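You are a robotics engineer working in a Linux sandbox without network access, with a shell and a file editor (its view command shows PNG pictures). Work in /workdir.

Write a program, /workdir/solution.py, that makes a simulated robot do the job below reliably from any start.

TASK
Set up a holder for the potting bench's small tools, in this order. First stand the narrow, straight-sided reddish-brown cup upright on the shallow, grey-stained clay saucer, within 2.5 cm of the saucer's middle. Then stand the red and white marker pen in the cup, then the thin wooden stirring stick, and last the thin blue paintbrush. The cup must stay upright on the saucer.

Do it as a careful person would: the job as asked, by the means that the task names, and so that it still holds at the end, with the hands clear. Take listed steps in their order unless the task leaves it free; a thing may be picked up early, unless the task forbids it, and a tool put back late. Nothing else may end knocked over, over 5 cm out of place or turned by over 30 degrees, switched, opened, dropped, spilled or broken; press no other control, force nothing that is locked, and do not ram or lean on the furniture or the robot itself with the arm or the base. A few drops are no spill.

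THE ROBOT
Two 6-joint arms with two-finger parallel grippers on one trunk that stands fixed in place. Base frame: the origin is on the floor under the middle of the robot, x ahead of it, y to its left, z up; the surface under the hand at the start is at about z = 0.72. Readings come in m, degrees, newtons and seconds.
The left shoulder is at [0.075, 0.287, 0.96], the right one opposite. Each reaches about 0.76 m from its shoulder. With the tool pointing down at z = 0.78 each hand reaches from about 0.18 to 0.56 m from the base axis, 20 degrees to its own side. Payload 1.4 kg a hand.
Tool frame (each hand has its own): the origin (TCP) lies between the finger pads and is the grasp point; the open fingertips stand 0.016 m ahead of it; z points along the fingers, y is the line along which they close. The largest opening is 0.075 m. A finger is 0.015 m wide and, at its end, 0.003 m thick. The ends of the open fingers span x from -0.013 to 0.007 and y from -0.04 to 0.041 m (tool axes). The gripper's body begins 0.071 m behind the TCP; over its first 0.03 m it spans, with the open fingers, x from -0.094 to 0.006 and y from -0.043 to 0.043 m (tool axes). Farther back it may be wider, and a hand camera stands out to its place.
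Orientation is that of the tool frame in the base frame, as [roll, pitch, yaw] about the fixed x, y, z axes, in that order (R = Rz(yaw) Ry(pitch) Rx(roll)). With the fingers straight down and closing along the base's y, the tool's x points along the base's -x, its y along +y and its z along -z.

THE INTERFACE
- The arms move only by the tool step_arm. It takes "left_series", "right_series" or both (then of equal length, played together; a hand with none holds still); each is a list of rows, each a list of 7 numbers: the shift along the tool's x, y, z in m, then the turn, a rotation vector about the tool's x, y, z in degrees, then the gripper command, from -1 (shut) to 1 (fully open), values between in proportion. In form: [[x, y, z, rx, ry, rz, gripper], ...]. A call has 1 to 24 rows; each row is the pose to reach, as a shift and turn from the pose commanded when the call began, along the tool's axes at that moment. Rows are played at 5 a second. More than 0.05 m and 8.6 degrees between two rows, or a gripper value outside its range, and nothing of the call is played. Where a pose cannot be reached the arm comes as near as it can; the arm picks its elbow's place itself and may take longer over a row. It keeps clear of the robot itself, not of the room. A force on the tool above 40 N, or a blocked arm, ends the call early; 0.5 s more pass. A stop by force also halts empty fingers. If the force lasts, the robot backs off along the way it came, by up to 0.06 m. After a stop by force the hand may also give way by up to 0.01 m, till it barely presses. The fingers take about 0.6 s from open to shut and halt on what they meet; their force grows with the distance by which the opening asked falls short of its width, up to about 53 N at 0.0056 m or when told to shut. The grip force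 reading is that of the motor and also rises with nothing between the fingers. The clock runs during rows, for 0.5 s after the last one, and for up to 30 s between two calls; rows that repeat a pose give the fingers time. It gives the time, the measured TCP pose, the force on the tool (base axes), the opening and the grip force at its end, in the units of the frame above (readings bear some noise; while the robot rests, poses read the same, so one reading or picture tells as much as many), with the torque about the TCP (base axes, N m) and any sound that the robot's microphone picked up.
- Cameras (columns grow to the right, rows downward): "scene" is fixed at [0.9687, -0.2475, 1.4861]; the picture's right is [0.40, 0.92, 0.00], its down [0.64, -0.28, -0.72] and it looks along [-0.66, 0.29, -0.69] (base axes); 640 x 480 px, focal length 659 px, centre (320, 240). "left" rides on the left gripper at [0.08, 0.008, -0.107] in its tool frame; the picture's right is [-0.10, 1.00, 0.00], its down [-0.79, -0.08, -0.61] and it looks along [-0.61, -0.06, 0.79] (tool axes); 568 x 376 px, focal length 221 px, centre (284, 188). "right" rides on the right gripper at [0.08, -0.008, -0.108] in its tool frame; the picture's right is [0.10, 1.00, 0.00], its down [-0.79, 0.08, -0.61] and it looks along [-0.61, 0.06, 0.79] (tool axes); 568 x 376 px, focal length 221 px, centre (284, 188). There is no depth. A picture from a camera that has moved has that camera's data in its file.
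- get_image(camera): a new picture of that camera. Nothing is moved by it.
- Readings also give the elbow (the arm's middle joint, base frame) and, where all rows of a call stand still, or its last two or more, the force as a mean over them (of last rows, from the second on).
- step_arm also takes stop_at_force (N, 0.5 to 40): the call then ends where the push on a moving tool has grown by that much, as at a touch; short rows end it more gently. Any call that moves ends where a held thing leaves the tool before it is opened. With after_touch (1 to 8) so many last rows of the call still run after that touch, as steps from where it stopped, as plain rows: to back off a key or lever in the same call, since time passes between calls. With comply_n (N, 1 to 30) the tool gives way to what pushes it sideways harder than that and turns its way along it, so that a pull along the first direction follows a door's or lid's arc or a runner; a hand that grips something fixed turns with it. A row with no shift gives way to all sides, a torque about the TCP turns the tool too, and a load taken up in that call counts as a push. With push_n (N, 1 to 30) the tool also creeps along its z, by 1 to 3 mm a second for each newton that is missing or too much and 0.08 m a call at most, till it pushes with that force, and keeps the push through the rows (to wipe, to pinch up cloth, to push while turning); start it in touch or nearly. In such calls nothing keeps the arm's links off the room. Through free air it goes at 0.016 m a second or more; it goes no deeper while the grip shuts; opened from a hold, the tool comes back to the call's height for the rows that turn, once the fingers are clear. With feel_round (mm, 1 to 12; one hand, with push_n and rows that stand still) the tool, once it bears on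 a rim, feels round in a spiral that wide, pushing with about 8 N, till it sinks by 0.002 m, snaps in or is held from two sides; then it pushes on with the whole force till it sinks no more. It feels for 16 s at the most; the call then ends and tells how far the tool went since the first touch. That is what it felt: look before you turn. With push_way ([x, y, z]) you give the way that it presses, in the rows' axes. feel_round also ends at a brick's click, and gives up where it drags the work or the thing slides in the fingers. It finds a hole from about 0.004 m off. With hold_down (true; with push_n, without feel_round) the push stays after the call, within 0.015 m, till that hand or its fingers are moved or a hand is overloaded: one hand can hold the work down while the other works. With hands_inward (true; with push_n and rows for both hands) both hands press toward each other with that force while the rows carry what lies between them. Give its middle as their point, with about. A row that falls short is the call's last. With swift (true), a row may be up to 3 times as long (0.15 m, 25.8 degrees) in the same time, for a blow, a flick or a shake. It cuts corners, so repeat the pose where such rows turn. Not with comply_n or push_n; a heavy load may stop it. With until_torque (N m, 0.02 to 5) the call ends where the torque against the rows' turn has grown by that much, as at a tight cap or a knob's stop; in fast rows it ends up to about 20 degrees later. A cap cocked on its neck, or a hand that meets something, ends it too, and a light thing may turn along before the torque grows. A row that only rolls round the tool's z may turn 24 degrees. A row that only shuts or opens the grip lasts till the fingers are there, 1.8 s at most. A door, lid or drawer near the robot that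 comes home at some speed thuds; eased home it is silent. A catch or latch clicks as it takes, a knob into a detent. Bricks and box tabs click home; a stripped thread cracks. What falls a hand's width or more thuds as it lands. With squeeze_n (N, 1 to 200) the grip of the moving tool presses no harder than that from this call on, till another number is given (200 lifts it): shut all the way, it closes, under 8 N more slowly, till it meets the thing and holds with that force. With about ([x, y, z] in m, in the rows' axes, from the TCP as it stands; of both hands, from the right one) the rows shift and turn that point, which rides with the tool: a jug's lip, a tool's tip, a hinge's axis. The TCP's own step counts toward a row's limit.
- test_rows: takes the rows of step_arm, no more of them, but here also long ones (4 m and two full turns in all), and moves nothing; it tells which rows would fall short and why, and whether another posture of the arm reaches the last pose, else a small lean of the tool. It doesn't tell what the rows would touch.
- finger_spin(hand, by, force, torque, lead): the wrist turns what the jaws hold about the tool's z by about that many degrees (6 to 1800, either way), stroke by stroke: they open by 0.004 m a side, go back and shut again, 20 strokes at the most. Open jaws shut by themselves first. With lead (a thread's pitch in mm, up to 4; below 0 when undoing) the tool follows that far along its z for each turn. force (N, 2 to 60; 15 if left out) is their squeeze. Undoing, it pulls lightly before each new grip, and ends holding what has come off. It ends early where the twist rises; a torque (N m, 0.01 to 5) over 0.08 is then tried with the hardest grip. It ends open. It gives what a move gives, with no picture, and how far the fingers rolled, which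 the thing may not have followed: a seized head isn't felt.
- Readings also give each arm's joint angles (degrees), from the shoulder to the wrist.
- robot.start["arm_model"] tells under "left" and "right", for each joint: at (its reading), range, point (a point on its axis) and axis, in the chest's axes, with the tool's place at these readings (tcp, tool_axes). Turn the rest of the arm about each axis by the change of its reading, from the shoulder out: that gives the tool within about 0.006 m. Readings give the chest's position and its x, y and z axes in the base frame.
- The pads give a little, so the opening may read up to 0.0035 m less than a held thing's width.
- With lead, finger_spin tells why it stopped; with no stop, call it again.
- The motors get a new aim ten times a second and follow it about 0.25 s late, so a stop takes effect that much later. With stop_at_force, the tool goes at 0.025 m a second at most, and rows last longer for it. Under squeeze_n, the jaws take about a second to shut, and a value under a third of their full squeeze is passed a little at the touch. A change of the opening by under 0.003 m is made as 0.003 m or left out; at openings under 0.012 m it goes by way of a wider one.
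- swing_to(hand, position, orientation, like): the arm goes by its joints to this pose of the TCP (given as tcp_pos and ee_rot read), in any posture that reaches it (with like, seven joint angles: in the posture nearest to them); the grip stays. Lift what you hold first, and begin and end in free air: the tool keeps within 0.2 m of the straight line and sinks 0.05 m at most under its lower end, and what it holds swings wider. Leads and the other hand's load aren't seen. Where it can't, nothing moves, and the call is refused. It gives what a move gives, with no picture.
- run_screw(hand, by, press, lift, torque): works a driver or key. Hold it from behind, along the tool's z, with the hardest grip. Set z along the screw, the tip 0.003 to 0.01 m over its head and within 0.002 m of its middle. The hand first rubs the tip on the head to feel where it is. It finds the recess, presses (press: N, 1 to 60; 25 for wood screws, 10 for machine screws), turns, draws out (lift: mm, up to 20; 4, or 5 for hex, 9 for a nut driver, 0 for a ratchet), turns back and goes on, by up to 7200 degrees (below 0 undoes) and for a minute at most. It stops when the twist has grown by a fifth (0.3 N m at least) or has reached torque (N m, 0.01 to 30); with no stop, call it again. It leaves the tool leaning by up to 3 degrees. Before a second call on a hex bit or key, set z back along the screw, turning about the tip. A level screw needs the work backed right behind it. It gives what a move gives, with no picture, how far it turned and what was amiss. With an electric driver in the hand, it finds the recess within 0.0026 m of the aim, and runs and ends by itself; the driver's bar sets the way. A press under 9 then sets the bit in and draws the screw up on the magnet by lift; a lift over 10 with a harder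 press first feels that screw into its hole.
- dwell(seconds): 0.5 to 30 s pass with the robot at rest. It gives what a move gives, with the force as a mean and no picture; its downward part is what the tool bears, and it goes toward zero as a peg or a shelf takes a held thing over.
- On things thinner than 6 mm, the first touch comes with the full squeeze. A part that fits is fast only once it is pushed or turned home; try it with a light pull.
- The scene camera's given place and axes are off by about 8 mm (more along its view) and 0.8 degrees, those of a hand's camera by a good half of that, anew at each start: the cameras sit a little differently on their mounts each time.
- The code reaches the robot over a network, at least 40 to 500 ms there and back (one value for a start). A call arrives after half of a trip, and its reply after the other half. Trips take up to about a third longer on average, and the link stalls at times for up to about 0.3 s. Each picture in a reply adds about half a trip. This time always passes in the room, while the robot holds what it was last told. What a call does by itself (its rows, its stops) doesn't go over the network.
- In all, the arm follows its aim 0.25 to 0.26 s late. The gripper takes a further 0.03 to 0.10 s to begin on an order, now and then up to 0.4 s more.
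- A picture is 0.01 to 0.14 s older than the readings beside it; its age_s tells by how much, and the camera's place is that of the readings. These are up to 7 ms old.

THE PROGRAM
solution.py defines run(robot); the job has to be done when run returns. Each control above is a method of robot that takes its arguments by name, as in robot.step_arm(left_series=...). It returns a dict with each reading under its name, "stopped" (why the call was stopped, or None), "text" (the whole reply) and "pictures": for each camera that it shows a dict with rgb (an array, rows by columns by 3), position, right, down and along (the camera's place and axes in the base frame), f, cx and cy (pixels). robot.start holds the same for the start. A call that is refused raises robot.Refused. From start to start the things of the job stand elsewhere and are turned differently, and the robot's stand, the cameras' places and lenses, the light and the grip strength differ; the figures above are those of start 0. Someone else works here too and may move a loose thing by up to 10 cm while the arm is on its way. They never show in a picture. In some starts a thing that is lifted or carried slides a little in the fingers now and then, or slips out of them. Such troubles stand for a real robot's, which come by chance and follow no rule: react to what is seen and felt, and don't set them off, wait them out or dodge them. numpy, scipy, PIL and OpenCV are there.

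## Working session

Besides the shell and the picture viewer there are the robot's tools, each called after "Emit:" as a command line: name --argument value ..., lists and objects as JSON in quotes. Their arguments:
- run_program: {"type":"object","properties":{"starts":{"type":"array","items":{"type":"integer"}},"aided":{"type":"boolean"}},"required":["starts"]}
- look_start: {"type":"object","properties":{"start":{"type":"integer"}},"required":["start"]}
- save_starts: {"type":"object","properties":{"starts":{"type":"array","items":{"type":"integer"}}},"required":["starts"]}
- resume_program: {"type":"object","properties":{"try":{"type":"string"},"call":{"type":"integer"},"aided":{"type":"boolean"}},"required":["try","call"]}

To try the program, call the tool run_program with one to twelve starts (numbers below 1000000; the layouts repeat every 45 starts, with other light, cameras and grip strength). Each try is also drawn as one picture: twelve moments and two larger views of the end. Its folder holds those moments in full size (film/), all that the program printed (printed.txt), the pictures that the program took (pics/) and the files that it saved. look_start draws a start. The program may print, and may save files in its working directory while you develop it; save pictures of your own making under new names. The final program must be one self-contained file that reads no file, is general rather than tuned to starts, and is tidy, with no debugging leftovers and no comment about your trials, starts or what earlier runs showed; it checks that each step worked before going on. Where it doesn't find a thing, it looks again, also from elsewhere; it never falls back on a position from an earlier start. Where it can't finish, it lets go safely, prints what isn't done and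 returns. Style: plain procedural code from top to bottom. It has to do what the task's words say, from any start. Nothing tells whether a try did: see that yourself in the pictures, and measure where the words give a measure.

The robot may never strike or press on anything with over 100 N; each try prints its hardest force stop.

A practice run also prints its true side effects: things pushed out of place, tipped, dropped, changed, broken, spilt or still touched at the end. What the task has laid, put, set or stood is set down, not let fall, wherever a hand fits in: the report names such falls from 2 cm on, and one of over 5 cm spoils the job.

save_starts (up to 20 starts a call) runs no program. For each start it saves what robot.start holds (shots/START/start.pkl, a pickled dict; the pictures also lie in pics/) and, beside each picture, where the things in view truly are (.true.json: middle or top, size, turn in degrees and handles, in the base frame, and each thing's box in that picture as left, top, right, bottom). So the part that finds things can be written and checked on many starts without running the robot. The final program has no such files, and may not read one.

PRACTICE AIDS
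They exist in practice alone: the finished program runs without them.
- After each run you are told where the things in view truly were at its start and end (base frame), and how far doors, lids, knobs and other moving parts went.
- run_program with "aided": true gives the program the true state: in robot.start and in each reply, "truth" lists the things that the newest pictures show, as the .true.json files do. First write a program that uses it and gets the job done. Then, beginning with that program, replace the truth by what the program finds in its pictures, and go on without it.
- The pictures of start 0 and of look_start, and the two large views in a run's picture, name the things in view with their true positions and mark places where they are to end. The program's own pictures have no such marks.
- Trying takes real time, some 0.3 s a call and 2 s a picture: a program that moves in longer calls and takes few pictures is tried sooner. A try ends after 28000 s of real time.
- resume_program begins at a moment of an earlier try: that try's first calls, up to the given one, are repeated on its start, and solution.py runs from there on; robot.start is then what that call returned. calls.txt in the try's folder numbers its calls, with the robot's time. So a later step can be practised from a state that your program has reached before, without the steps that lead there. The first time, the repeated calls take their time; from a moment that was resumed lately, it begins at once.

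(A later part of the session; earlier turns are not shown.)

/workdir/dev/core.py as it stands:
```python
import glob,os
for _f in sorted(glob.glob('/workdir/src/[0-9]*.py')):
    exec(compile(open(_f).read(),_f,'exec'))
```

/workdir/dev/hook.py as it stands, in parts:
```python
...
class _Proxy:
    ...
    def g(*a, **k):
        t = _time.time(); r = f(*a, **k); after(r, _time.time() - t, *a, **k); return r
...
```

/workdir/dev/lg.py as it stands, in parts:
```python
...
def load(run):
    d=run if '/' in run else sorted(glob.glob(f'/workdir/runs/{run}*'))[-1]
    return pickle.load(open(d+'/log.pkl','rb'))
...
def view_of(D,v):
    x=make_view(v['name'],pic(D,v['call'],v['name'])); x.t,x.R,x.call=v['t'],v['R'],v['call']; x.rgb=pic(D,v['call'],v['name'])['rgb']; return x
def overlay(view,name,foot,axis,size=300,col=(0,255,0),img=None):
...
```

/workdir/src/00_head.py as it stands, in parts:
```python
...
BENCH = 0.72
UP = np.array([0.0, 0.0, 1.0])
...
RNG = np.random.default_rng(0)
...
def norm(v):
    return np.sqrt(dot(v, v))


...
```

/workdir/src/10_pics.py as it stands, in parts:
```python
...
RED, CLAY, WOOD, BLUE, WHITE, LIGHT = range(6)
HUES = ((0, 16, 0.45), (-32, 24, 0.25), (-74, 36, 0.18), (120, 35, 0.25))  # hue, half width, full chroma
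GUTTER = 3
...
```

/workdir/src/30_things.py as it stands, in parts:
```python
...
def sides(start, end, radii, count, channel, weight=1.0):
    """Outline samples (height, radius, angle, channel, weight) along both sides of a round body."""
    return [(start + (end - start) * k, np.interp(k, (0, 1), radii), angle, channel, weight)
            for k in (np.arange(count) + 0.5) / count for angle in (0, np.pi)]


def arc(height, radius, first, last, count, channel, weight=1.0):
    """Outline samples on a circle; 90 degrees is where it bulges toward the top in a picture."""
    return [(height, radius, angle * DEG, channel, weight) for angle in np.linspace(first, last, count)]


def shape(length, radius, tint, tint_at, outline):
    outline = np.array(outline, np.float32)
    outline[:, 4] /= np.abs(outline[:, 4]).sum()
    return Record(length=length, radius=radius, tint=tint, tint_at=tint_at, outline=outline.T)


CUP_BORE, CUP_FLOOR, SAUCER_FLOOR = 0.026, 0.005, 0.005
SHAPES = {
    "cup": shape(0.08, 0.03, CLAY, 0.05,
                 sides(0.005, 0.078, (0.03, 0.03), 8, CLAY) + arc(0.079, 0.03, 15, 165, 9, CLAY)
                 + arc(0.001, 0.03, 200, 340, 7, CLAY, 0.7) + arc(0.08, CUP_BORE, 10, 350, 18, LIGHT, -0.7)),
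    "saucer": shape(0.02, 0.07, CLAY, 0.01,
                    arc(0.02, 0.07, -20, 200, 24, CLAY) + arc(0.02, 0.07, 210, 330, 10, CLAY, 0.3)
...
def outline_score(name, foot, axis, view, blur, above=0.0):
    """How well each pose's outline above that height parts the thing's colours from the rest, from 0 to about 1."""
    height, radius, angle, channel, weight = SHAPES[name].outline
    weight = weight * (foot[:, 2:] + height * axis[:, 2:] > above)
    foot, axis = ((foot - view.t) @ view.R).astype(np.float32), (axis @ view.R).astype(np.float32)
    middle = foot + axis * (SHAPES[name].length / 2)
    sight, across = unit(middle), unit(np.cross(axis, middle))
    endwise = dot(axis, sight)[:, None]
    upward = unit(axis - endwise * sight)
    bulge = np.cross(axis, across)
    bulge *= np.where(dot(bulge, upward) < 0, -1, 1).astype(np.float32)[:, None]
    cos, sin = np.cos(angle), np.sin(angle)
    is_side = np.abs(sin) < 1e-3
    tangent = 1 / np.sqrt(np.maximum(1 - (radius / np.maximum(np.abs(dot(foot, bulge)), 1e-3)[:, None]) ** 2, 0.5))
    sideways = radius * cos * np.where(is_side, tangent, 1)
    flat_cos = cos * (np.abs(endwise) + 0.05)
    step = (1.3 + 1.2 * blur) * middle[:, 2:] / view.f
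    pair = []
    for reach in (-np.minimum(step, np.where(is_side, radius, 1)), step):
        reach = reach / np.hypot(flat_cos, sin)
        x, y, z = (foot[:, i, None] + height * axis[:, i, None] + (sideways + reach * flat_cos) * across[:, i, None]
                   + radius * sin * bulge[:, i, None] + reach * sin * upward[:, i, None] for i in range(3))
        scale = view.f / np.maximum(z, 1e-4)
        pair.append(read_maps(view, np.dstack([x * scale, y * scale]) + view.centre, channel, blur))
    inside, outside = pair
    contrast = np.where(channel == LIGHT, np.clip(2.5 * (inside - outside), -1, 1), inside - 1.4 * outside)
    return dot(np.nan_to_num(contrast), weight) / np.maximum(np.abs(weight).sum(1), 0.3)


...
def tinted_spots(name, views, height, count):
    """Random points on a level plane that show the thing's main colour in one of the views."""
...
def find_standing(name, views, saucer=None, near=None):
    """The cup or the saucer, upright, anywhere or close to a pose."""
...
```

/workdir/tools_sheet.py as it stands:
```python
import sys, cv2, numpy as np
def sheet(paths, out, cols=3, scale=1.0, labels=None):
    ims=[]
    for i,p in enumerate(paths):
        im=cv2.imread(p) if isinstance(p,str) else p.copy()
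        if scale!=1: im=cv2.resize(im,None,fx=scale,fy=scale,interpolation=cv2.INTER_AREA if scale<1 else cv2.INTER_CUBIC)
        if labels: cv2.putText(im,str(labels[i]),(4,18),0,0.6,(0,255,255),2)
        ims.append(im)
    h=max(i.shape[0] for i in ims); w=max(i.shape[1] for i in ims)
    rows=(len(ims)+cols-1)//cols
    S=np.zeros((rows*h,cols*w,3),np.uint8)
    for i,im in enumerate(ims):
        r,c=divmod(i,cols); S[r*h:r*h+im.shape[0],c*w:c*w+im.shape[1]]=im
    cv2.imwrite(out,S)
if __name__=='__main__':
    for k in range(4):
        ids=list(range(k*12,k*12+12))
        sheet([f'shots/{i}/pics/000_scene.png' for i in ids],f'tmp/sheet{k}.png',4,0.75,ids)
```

View /workdir/tmp/a.png

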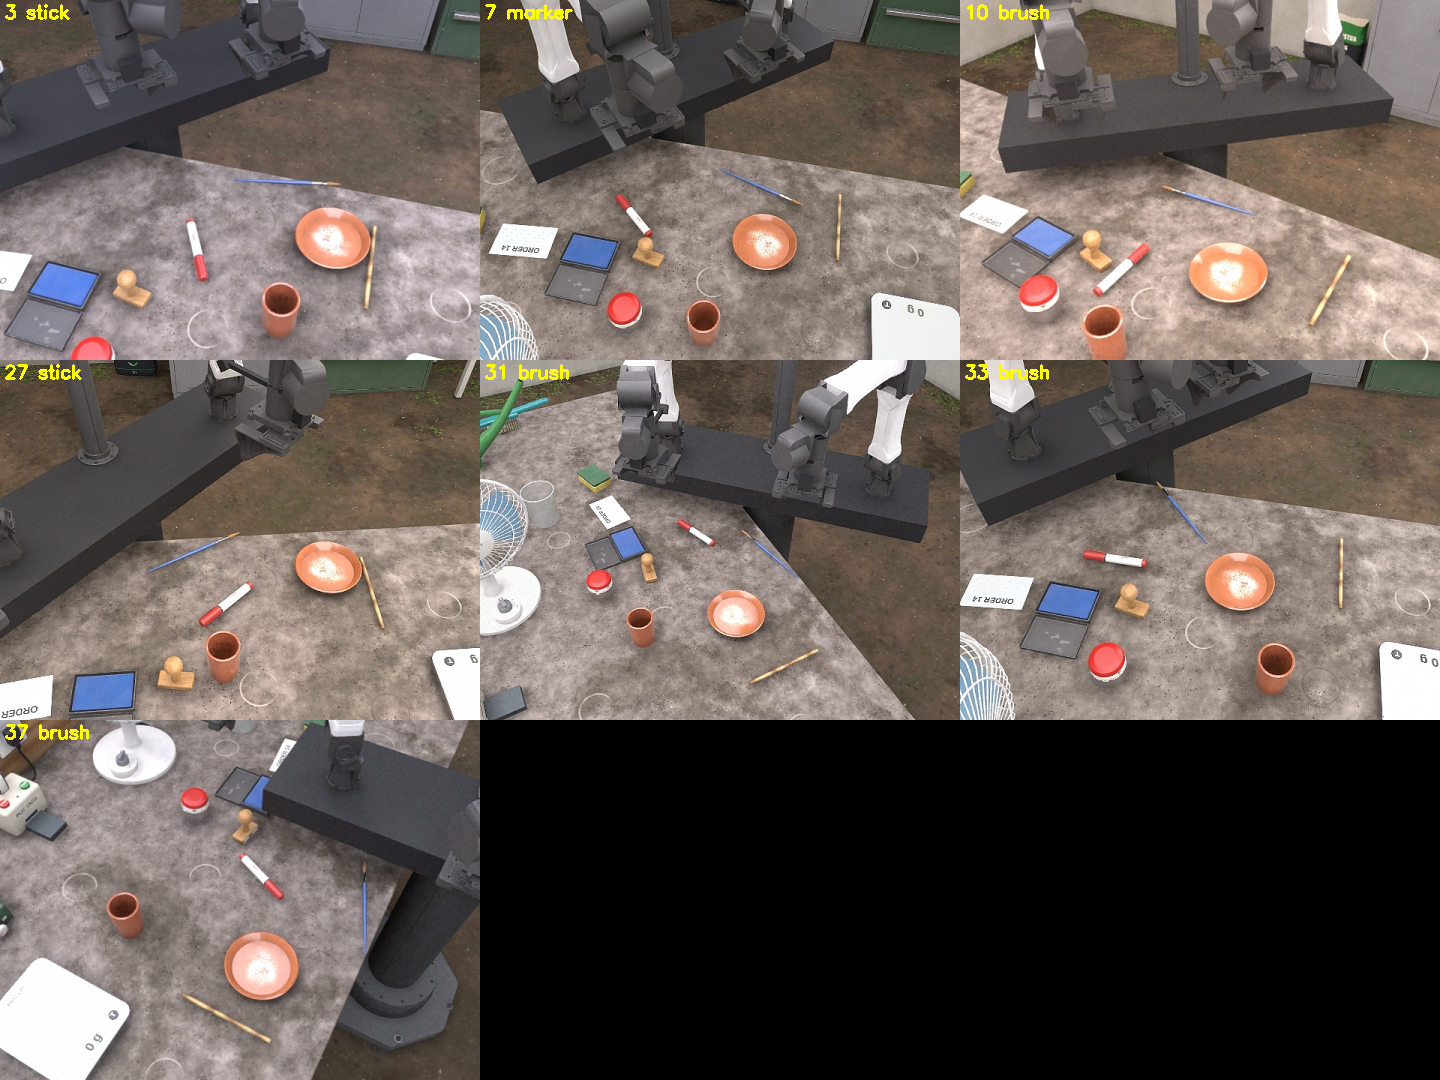

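```bash
cd /workdir; python3 - <<'E'
import sys; sys.path.insert(0,'dev')
from lg import *
D=load('006')
ims=[];lab=[]
for f in D['fits']:
    if (f['name']=='cup' and f['state']=='standing' and f['n'] in (53,76,113,165) ) :
        if lab and lab[-1].startswith(str(f['n'])): continue
        for v in f['views']:
            x=view_of(D,v); ims.append(overlay(x,'cup',f['foot'],f['axis'],400)); lab.append(f"{f['n']} {v['name']}")
for f in D['fits']:
    if f['name']=='stick' and f['n']==113:
        for v in f['views']:
            x=view_of(D,v); ims.append(overlay(x,'stick',f['foot'],f['axis'],400)); lab.append(f"{f['n']} {v['name']}")
            ims.append(overlay(x,'stick',f['foot'],f['axis'],400,img=np.dstack([(x.maps[WOOD]*255).astype(np.uint8)]*3))); lab.append('wood')
sheet(ims,'tmp/a.png',4,1,lab)
E
```

```text
(no output)
```

View /workdir/tmp/a.png

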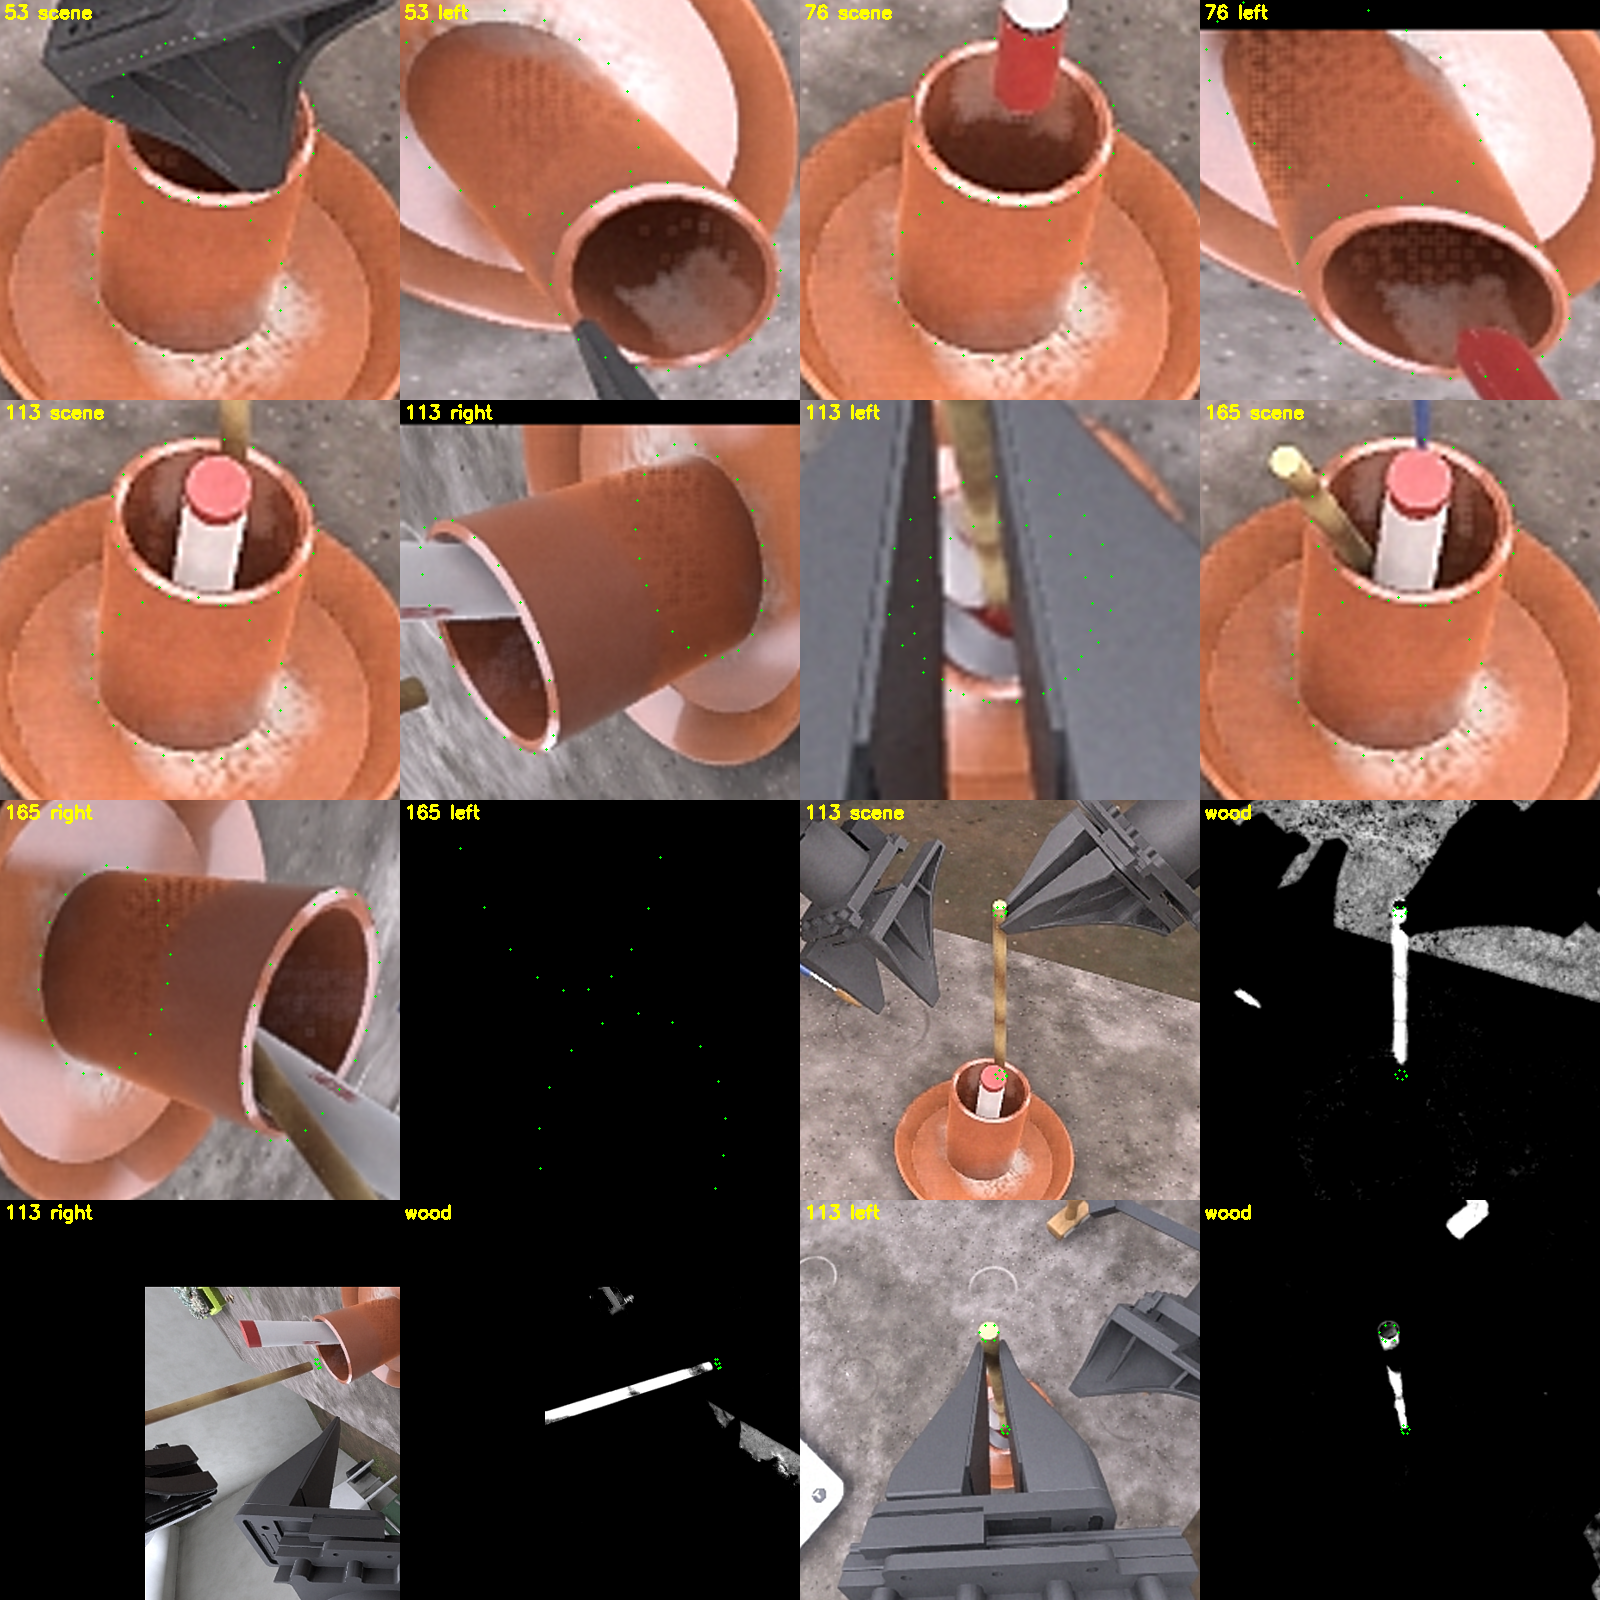

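```bash
cd /workdir; cp -r src tmp/src_v1; python3 - <<'E'
import re
def sub(f,a,b,c=1):
    s=open(f).read(); assert s.count(a)>=1,(f,a); open(f,'w').write(s.replace(a,b) if c==0 else s.replace(a,b,c))
sub('src/10_pics.py','(-74, 36, 0.18)','(-81, 43, 0.18)')
sub('src/30_things.py','''    contrast = np.where(channel == LIGHT, np.clip(2.5 * (inside - outside), -1, 1), inside - 1.4 * outside)
''','''    contrast = np.where(channel == LIGHT, np.clip(2.5 * (inside - outside), -1, 1),
                        inside - np.where(channel == CLAY, 1, 1.4) * outside)
''')
E
cat > dev/t_cup.py <<'E'
import sys; sys.path.insert(0,'/workdir/dev')
from lg import *
D=load('006')
base=sides(0.005, 0.078, (0.03, 0.03), 8, CLAY)
V={'old':base+arc(0.079, 0.03, 15, 165, 9, CLAY)+ arc(0.001, 0.03, 200, 340, 7, CLAY, 0.7) + arc(0.08, CUP_BORE, 10, 350, 18, LIGHT, -0.7),
 'b':base+arc(0.079, 0.03, 15, 165, 7, CLAY,0.6)+ arc(0.001, 0.029, 200, 340, 7, CLAY, 0.7) + arc(0.08, CUP_BORE, 10, 350, 18, LIGHT, -1)+arc(0.08,0.03,15,345,12,LIGHT,0.5),
 'c':base+arc(0.079, 0.03, 15, 165, 7, CLAY,0.6)+ arc(0.001, 0.029, 200, 340, 7, CLAY, 0.7) + arc(0.08, CUP_BORE, 10, 350, 18, LIGHT, -1.1)}
done=set()
for f in D['fits']:
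    if f['name']=='cup' and f['state']=='standing' and f['n'] not in done:
        done.add(f['n']); views=[view_of(D,v) for v in f['views']]
        for k,o in V.items():
            SHAPES['cup']=shape(0.08,0.03,CLAY,0.05,o); s=''
            near=Record(foot=f['foot']+[0.003,0.003,0]); sa=Record(foot=np.array([0.547,0.048,0.72]))
            for v in views[:3]:
                r=find_standing('cup',[v],sa,near); g=find_standing('cup',[v],sa)
                s+=f" | {v.name[0]} q{r.quality:.2f} {(r.foot[:2]-f['truth']['centre'][:2])*1000} g{g.quality:.2f} {norm(g.foot-r.foot)*1000:.0f}"
            print(f['n'],k,s)
E
python3 dev/t_cup.py
```

```text
29 old  | s q0.51 [-0.69 -5.01] g0.51 0 | l q0.10 [ 5.28 -5.96] g0.23 411 | l q0.73 [ 0.97 -4.12] g0.73 0
29 b  | s q0.62 [-0.47 -5.02] g0.61 0 | l q0.08 [ 5.21 -6.99] g0.17 92 | l q0.68 [ 1.01 -4.97] g0.67 1
29 c  | s q0.64 [-0.54 -5.07] g0.64 0 | l q0.24 [  5.95 -41.89] g0.28 405 | l q0.80 [ 1.51 -5.57] g0.80 1
30 old  | s q0.51 [-0.69 -5.27] g0.50 0
30 b  | s q0.62 [-0.49 -5.13] g0.62 0
30 c  | s q0.64 [-0.56 -5.3 ] g0.64 0
33 old  | r q0.45 [ 0.37 -6.02] g0.44 0 | s q0.49 [-0.29 -5.84] g0.49 0
33 b  | r q0.48 [ 0.34 -5.85] g0.48 0 | s q0.56 [-0.24 -5.42] g0.56 0
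33 c  | r q0.54 [ 0.36 -5.92] g0.54 0 | s q0.58 [-0.28 -5.49] g0.58 0
53 old  | s q0.22 [ 2.05 -3.81] g0.22 56 | l q0.48 [ 1.44 -5.84] g0.48 0
53 b  | s q0.30 [ 2.84 -6.14] g0.30 0 | l q0.49 [ 1.53 -6.11] g0.49 0
53 c  | s q0.31 [ 3.01 -5.52] g0.31 0 | l q0.55 [ 1.45 -6.  ] g0.54 0
76 old  | s q0.32 [ 1.16 -6.04] g0.32 0 | l q0.48 [ 2.82 -6.02] g0.48 0
76 b  | s q0.46 [ 1.42 -6.33] g0.46 0 | l q0.53 [ 2.99 -4.97] g0.53 0
76 c  | s q0.44 [ 1.43 -6.17] g0.44 0 | l q0.56 [ 3.01 -4.89] g0.56 0
86 old  | s q0.31 [ 2.   -5.48] g0.18 42 | l q0.47 [ 1.96 -6.68] g0.47 0
86 b  | s q0.49 [ 2.39 -5.72] g0.49 0 | l q0.53 [ 2.08 -6.5 ] g0.53 0
86 c  | s q0.45 [ 2.43 -5.7 ] g0.18 42 | l q0.56 [ 2.05 -6.53] g0.56 0
113 old  | s q0.34 [ 0.97 -6.39] g0.34 0 | r q0.43 [ 2.59 -5.91] g0.43 0 | l q0.13 [11.52 21.34] g0.15 92
113 b  | s q0.47 [ 2.12 -5.62] g0.14 41 | r q0.47 [ 2.35 -6.11] g0.47 0 | l q0.11 [13.28 -6.58] g0.18 46
113 c  | s q0.44 [ 1.34 -6.75] g0.18 40 | r q0.49 [ 2.48 -6.01] g0.49 0 | l q0.18 [13.39 21.55] g0.23 164
118 old  | s q0.30 [ 1.89 -5.39] g0.19 41 | r q0.43 [ 2.74 -5.77] g0.43 1 | l q0.10 [ 5.91 -3.97] g0.21 52
118 b  | s q0.46 [ 2.3  -5.68] g0.14 41 | r q0.47 [ 2.52 -5.98] g0.47 0 | l q0.12 [10.27 -1.26] g0.21 51
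118 c  | s q0.42 [ 2.22 -5.62] g0.18 41 | r q0.49 [ 2.62 -5.87] g0.49 0 | l q0.16 [10.29 -1.08] g0.20 143
122 old  | s q0.37 [ 1.2  -6.49] g0.37 0 | r q0.42 [ 2.76 -6.29] g0.42 0 | l q0.12 [ 9.62 -1.37] g0.17 22
122 b  | s q0.50 [ 2.22 -5.68] g0.50 0 | r q0.46 [ 2.54 -6.03] g0.46 0 | l q0.13 [ 8.96 -1.34] g0.15 22
122 c  | s q0.47 [ 2.24 -5.65] g0.19 42 | r q0.48 [ 2.62 -5.95] g0.48 0 | l q0.15 [ 9.07 -2.47] g0.21 72
126 old  | s q0.34 [ 1.82 -5.42] g0.34 1 | r q0.42 [ 2.77 -5.8 ] g0.42 1 | l q0.17 [ 8.85 17.33] g0.17 1
126 b  | s q0.48 [ 2.27 -5.7 ] g0.15 41 | r q0.47 [ 2.52 -6.05] g0.47 0 | l q0.15 [ 9.13 -4.7 ] g0.24 47
126 c  | s q0.45 [ 2.27 -5.64] g0.19 41 | r q0.49 [ 2.69 -5.87] g0.49 0 | l q0.17 [ 9.33 -3.61] g0.20 21
134 old  | s q0.28 [ 2.21 -5.4 ] g0.20 40 | r q0.41 [ 2.5  -5.89] g0.41 0
134 b  | s q0.42 [ 2.75 -5.85] g0.16 39 | r q0.49 [ 2.47 -5.87] g0.49 0
134 c  | s q0.39 [ 2.8  -5.66] g0.21 40 | r q0.50 [ 2.46 -5.88] g0.50 0
161 old  | s q0.26 [ 2.12 -5.38] g0.20 46 | r q0.42 [ 2.64 -6.18] g0.43 2 | l q0.00 [ 5.61 -2.63] g0.18 628
161 b  | s q0.39 [ 2.77 -5.85] g0.16 40 | r q0.51 [ 2.5  -6.16] g0.51 2 | l q0.00 [ 5.61 -2.64] g0.18 627
161 c  | s q0.36 [ 2.82 -5.64] g0.22 40 | r q0.53 [ 2.57 -6.12] g0.53 2 | l q0.00 [ 5.61 -2.63] g0.26 628
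165 old  | s q0.27 [ 2.15 -5.26] g0.20 46 | r q0.42 [ 2.64 -6.14] g0.42 2 | l q0.00 [ 5.88 -2.69] g0.17 547
165 b  | s q0.40 [ 2.94 -5.72] g0.14 36 | r q0.51 [ 2.56 -6.15] g0.51 2 | l q0.00 [ 5.88 -2.69] g0.19 550
165 c  | s q0.37 [ 3.02 -5.57] g0.20 40 | r q0.53 [ 2.6  -6.11] g0.54 2 | l q0.00 [ 5.87 -2.69] g0.26 547
173 old  | s q0.27 [ 1.94 -5.33] g0.20 40 | r q0.37 [ 2.49 -6.17] g0.38 2
173 b  | s q0.39 [ 2.39 -5.73] g0.15 47 | r q0.47 [ 1.76 -7.6 ] g0.47 0
173 c  | s q0.37 [ 2.46 -5.57] g0.20 40 | r q0.48 [ 1.82 -7.92] g0.48 0
```

```bash
cd /workdir; python3 - <<'E'
import sys; sys.path.insert(0,'/workdir/dev')
from lg import *
D=load('006')
base=sides(0.005, 0.078, (0.03, 0.03), 8, CLAY)
SHAPES['cup']=shape(0.08,0.03,CLAY,0.05,base+arc(0.079, 0.03, 15, 165, 7, CLAY,0.6)+ arc(0.001, 0.029, 200, 340, 7, CLAY, 0.7) + arc(0.08, CUP_BORE, 10, 350, 18, LIGHT, -1)+arc(0.08,0.03,15,345,12,LIGHT,0.5))
ims=[]
for n in (113,173):
    f=[f for f in D['fits'] if f['n']==n and f['name']=='cup'][0]; v=view_of(D,f['views'][0])
    g=np.stack(np.meshgrid(np.arange(-0.1,0.1,0.002),np.arange(-0.1,0.1,0.002),[0],indexing='ij'),-1).reshape(-1,3)+f['foot']
    for b in (2,1,0):
        s=outline_score('cup',g,np.tile(UP,(len(g),1)),v,b).reshape(100,100); print(n,b,s[50,50],s.max(),np.unravel_index(s.argmax(),s.shape))
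        ims.append(cv2.applyColorMap(cv2.resize((s*500).clip(0,255).astype(np.uint8),(400,400),interpolation=0),cv2.COLORMAP_JET))
    st=tinted_spots('cup',[v],BENCH+0.05,12000)[:,:2]; st=st+RNG.normal(size=st.shape)*0.01
    print('nearest start',np.sort(norm(st-f['foot'][:2]))[:5]*1000)
sheet(ims,'tmp/a.png',3,1,['']*6)
E
```

```text
113 2 0.22508894761734827 0.2628282805751847 (np.int64(43), np.int64(32))
113 1 0.33286564939204033 0.33286564939204033 (np.int64(50), np.int64(50))
113 0 0.4558762818723755 0.4558762818723755 (np.int64(50), np.int64(50))
nearest start [1.34 1.53 1.6  1.93 2.1 ]
173 2 0.20499739747445883 0.23783187534022893 (np.int64(65), np.int64(62))
173 1 0.28335607150628095 0.28335607150628095 (np.int64(50), np.int64(50))
173 0 0.388769583622422 0.388769583622422 (np.int64(50), np.int64(50))
nearest start [0.69 1.5  1.71 1.72 1.72]
```

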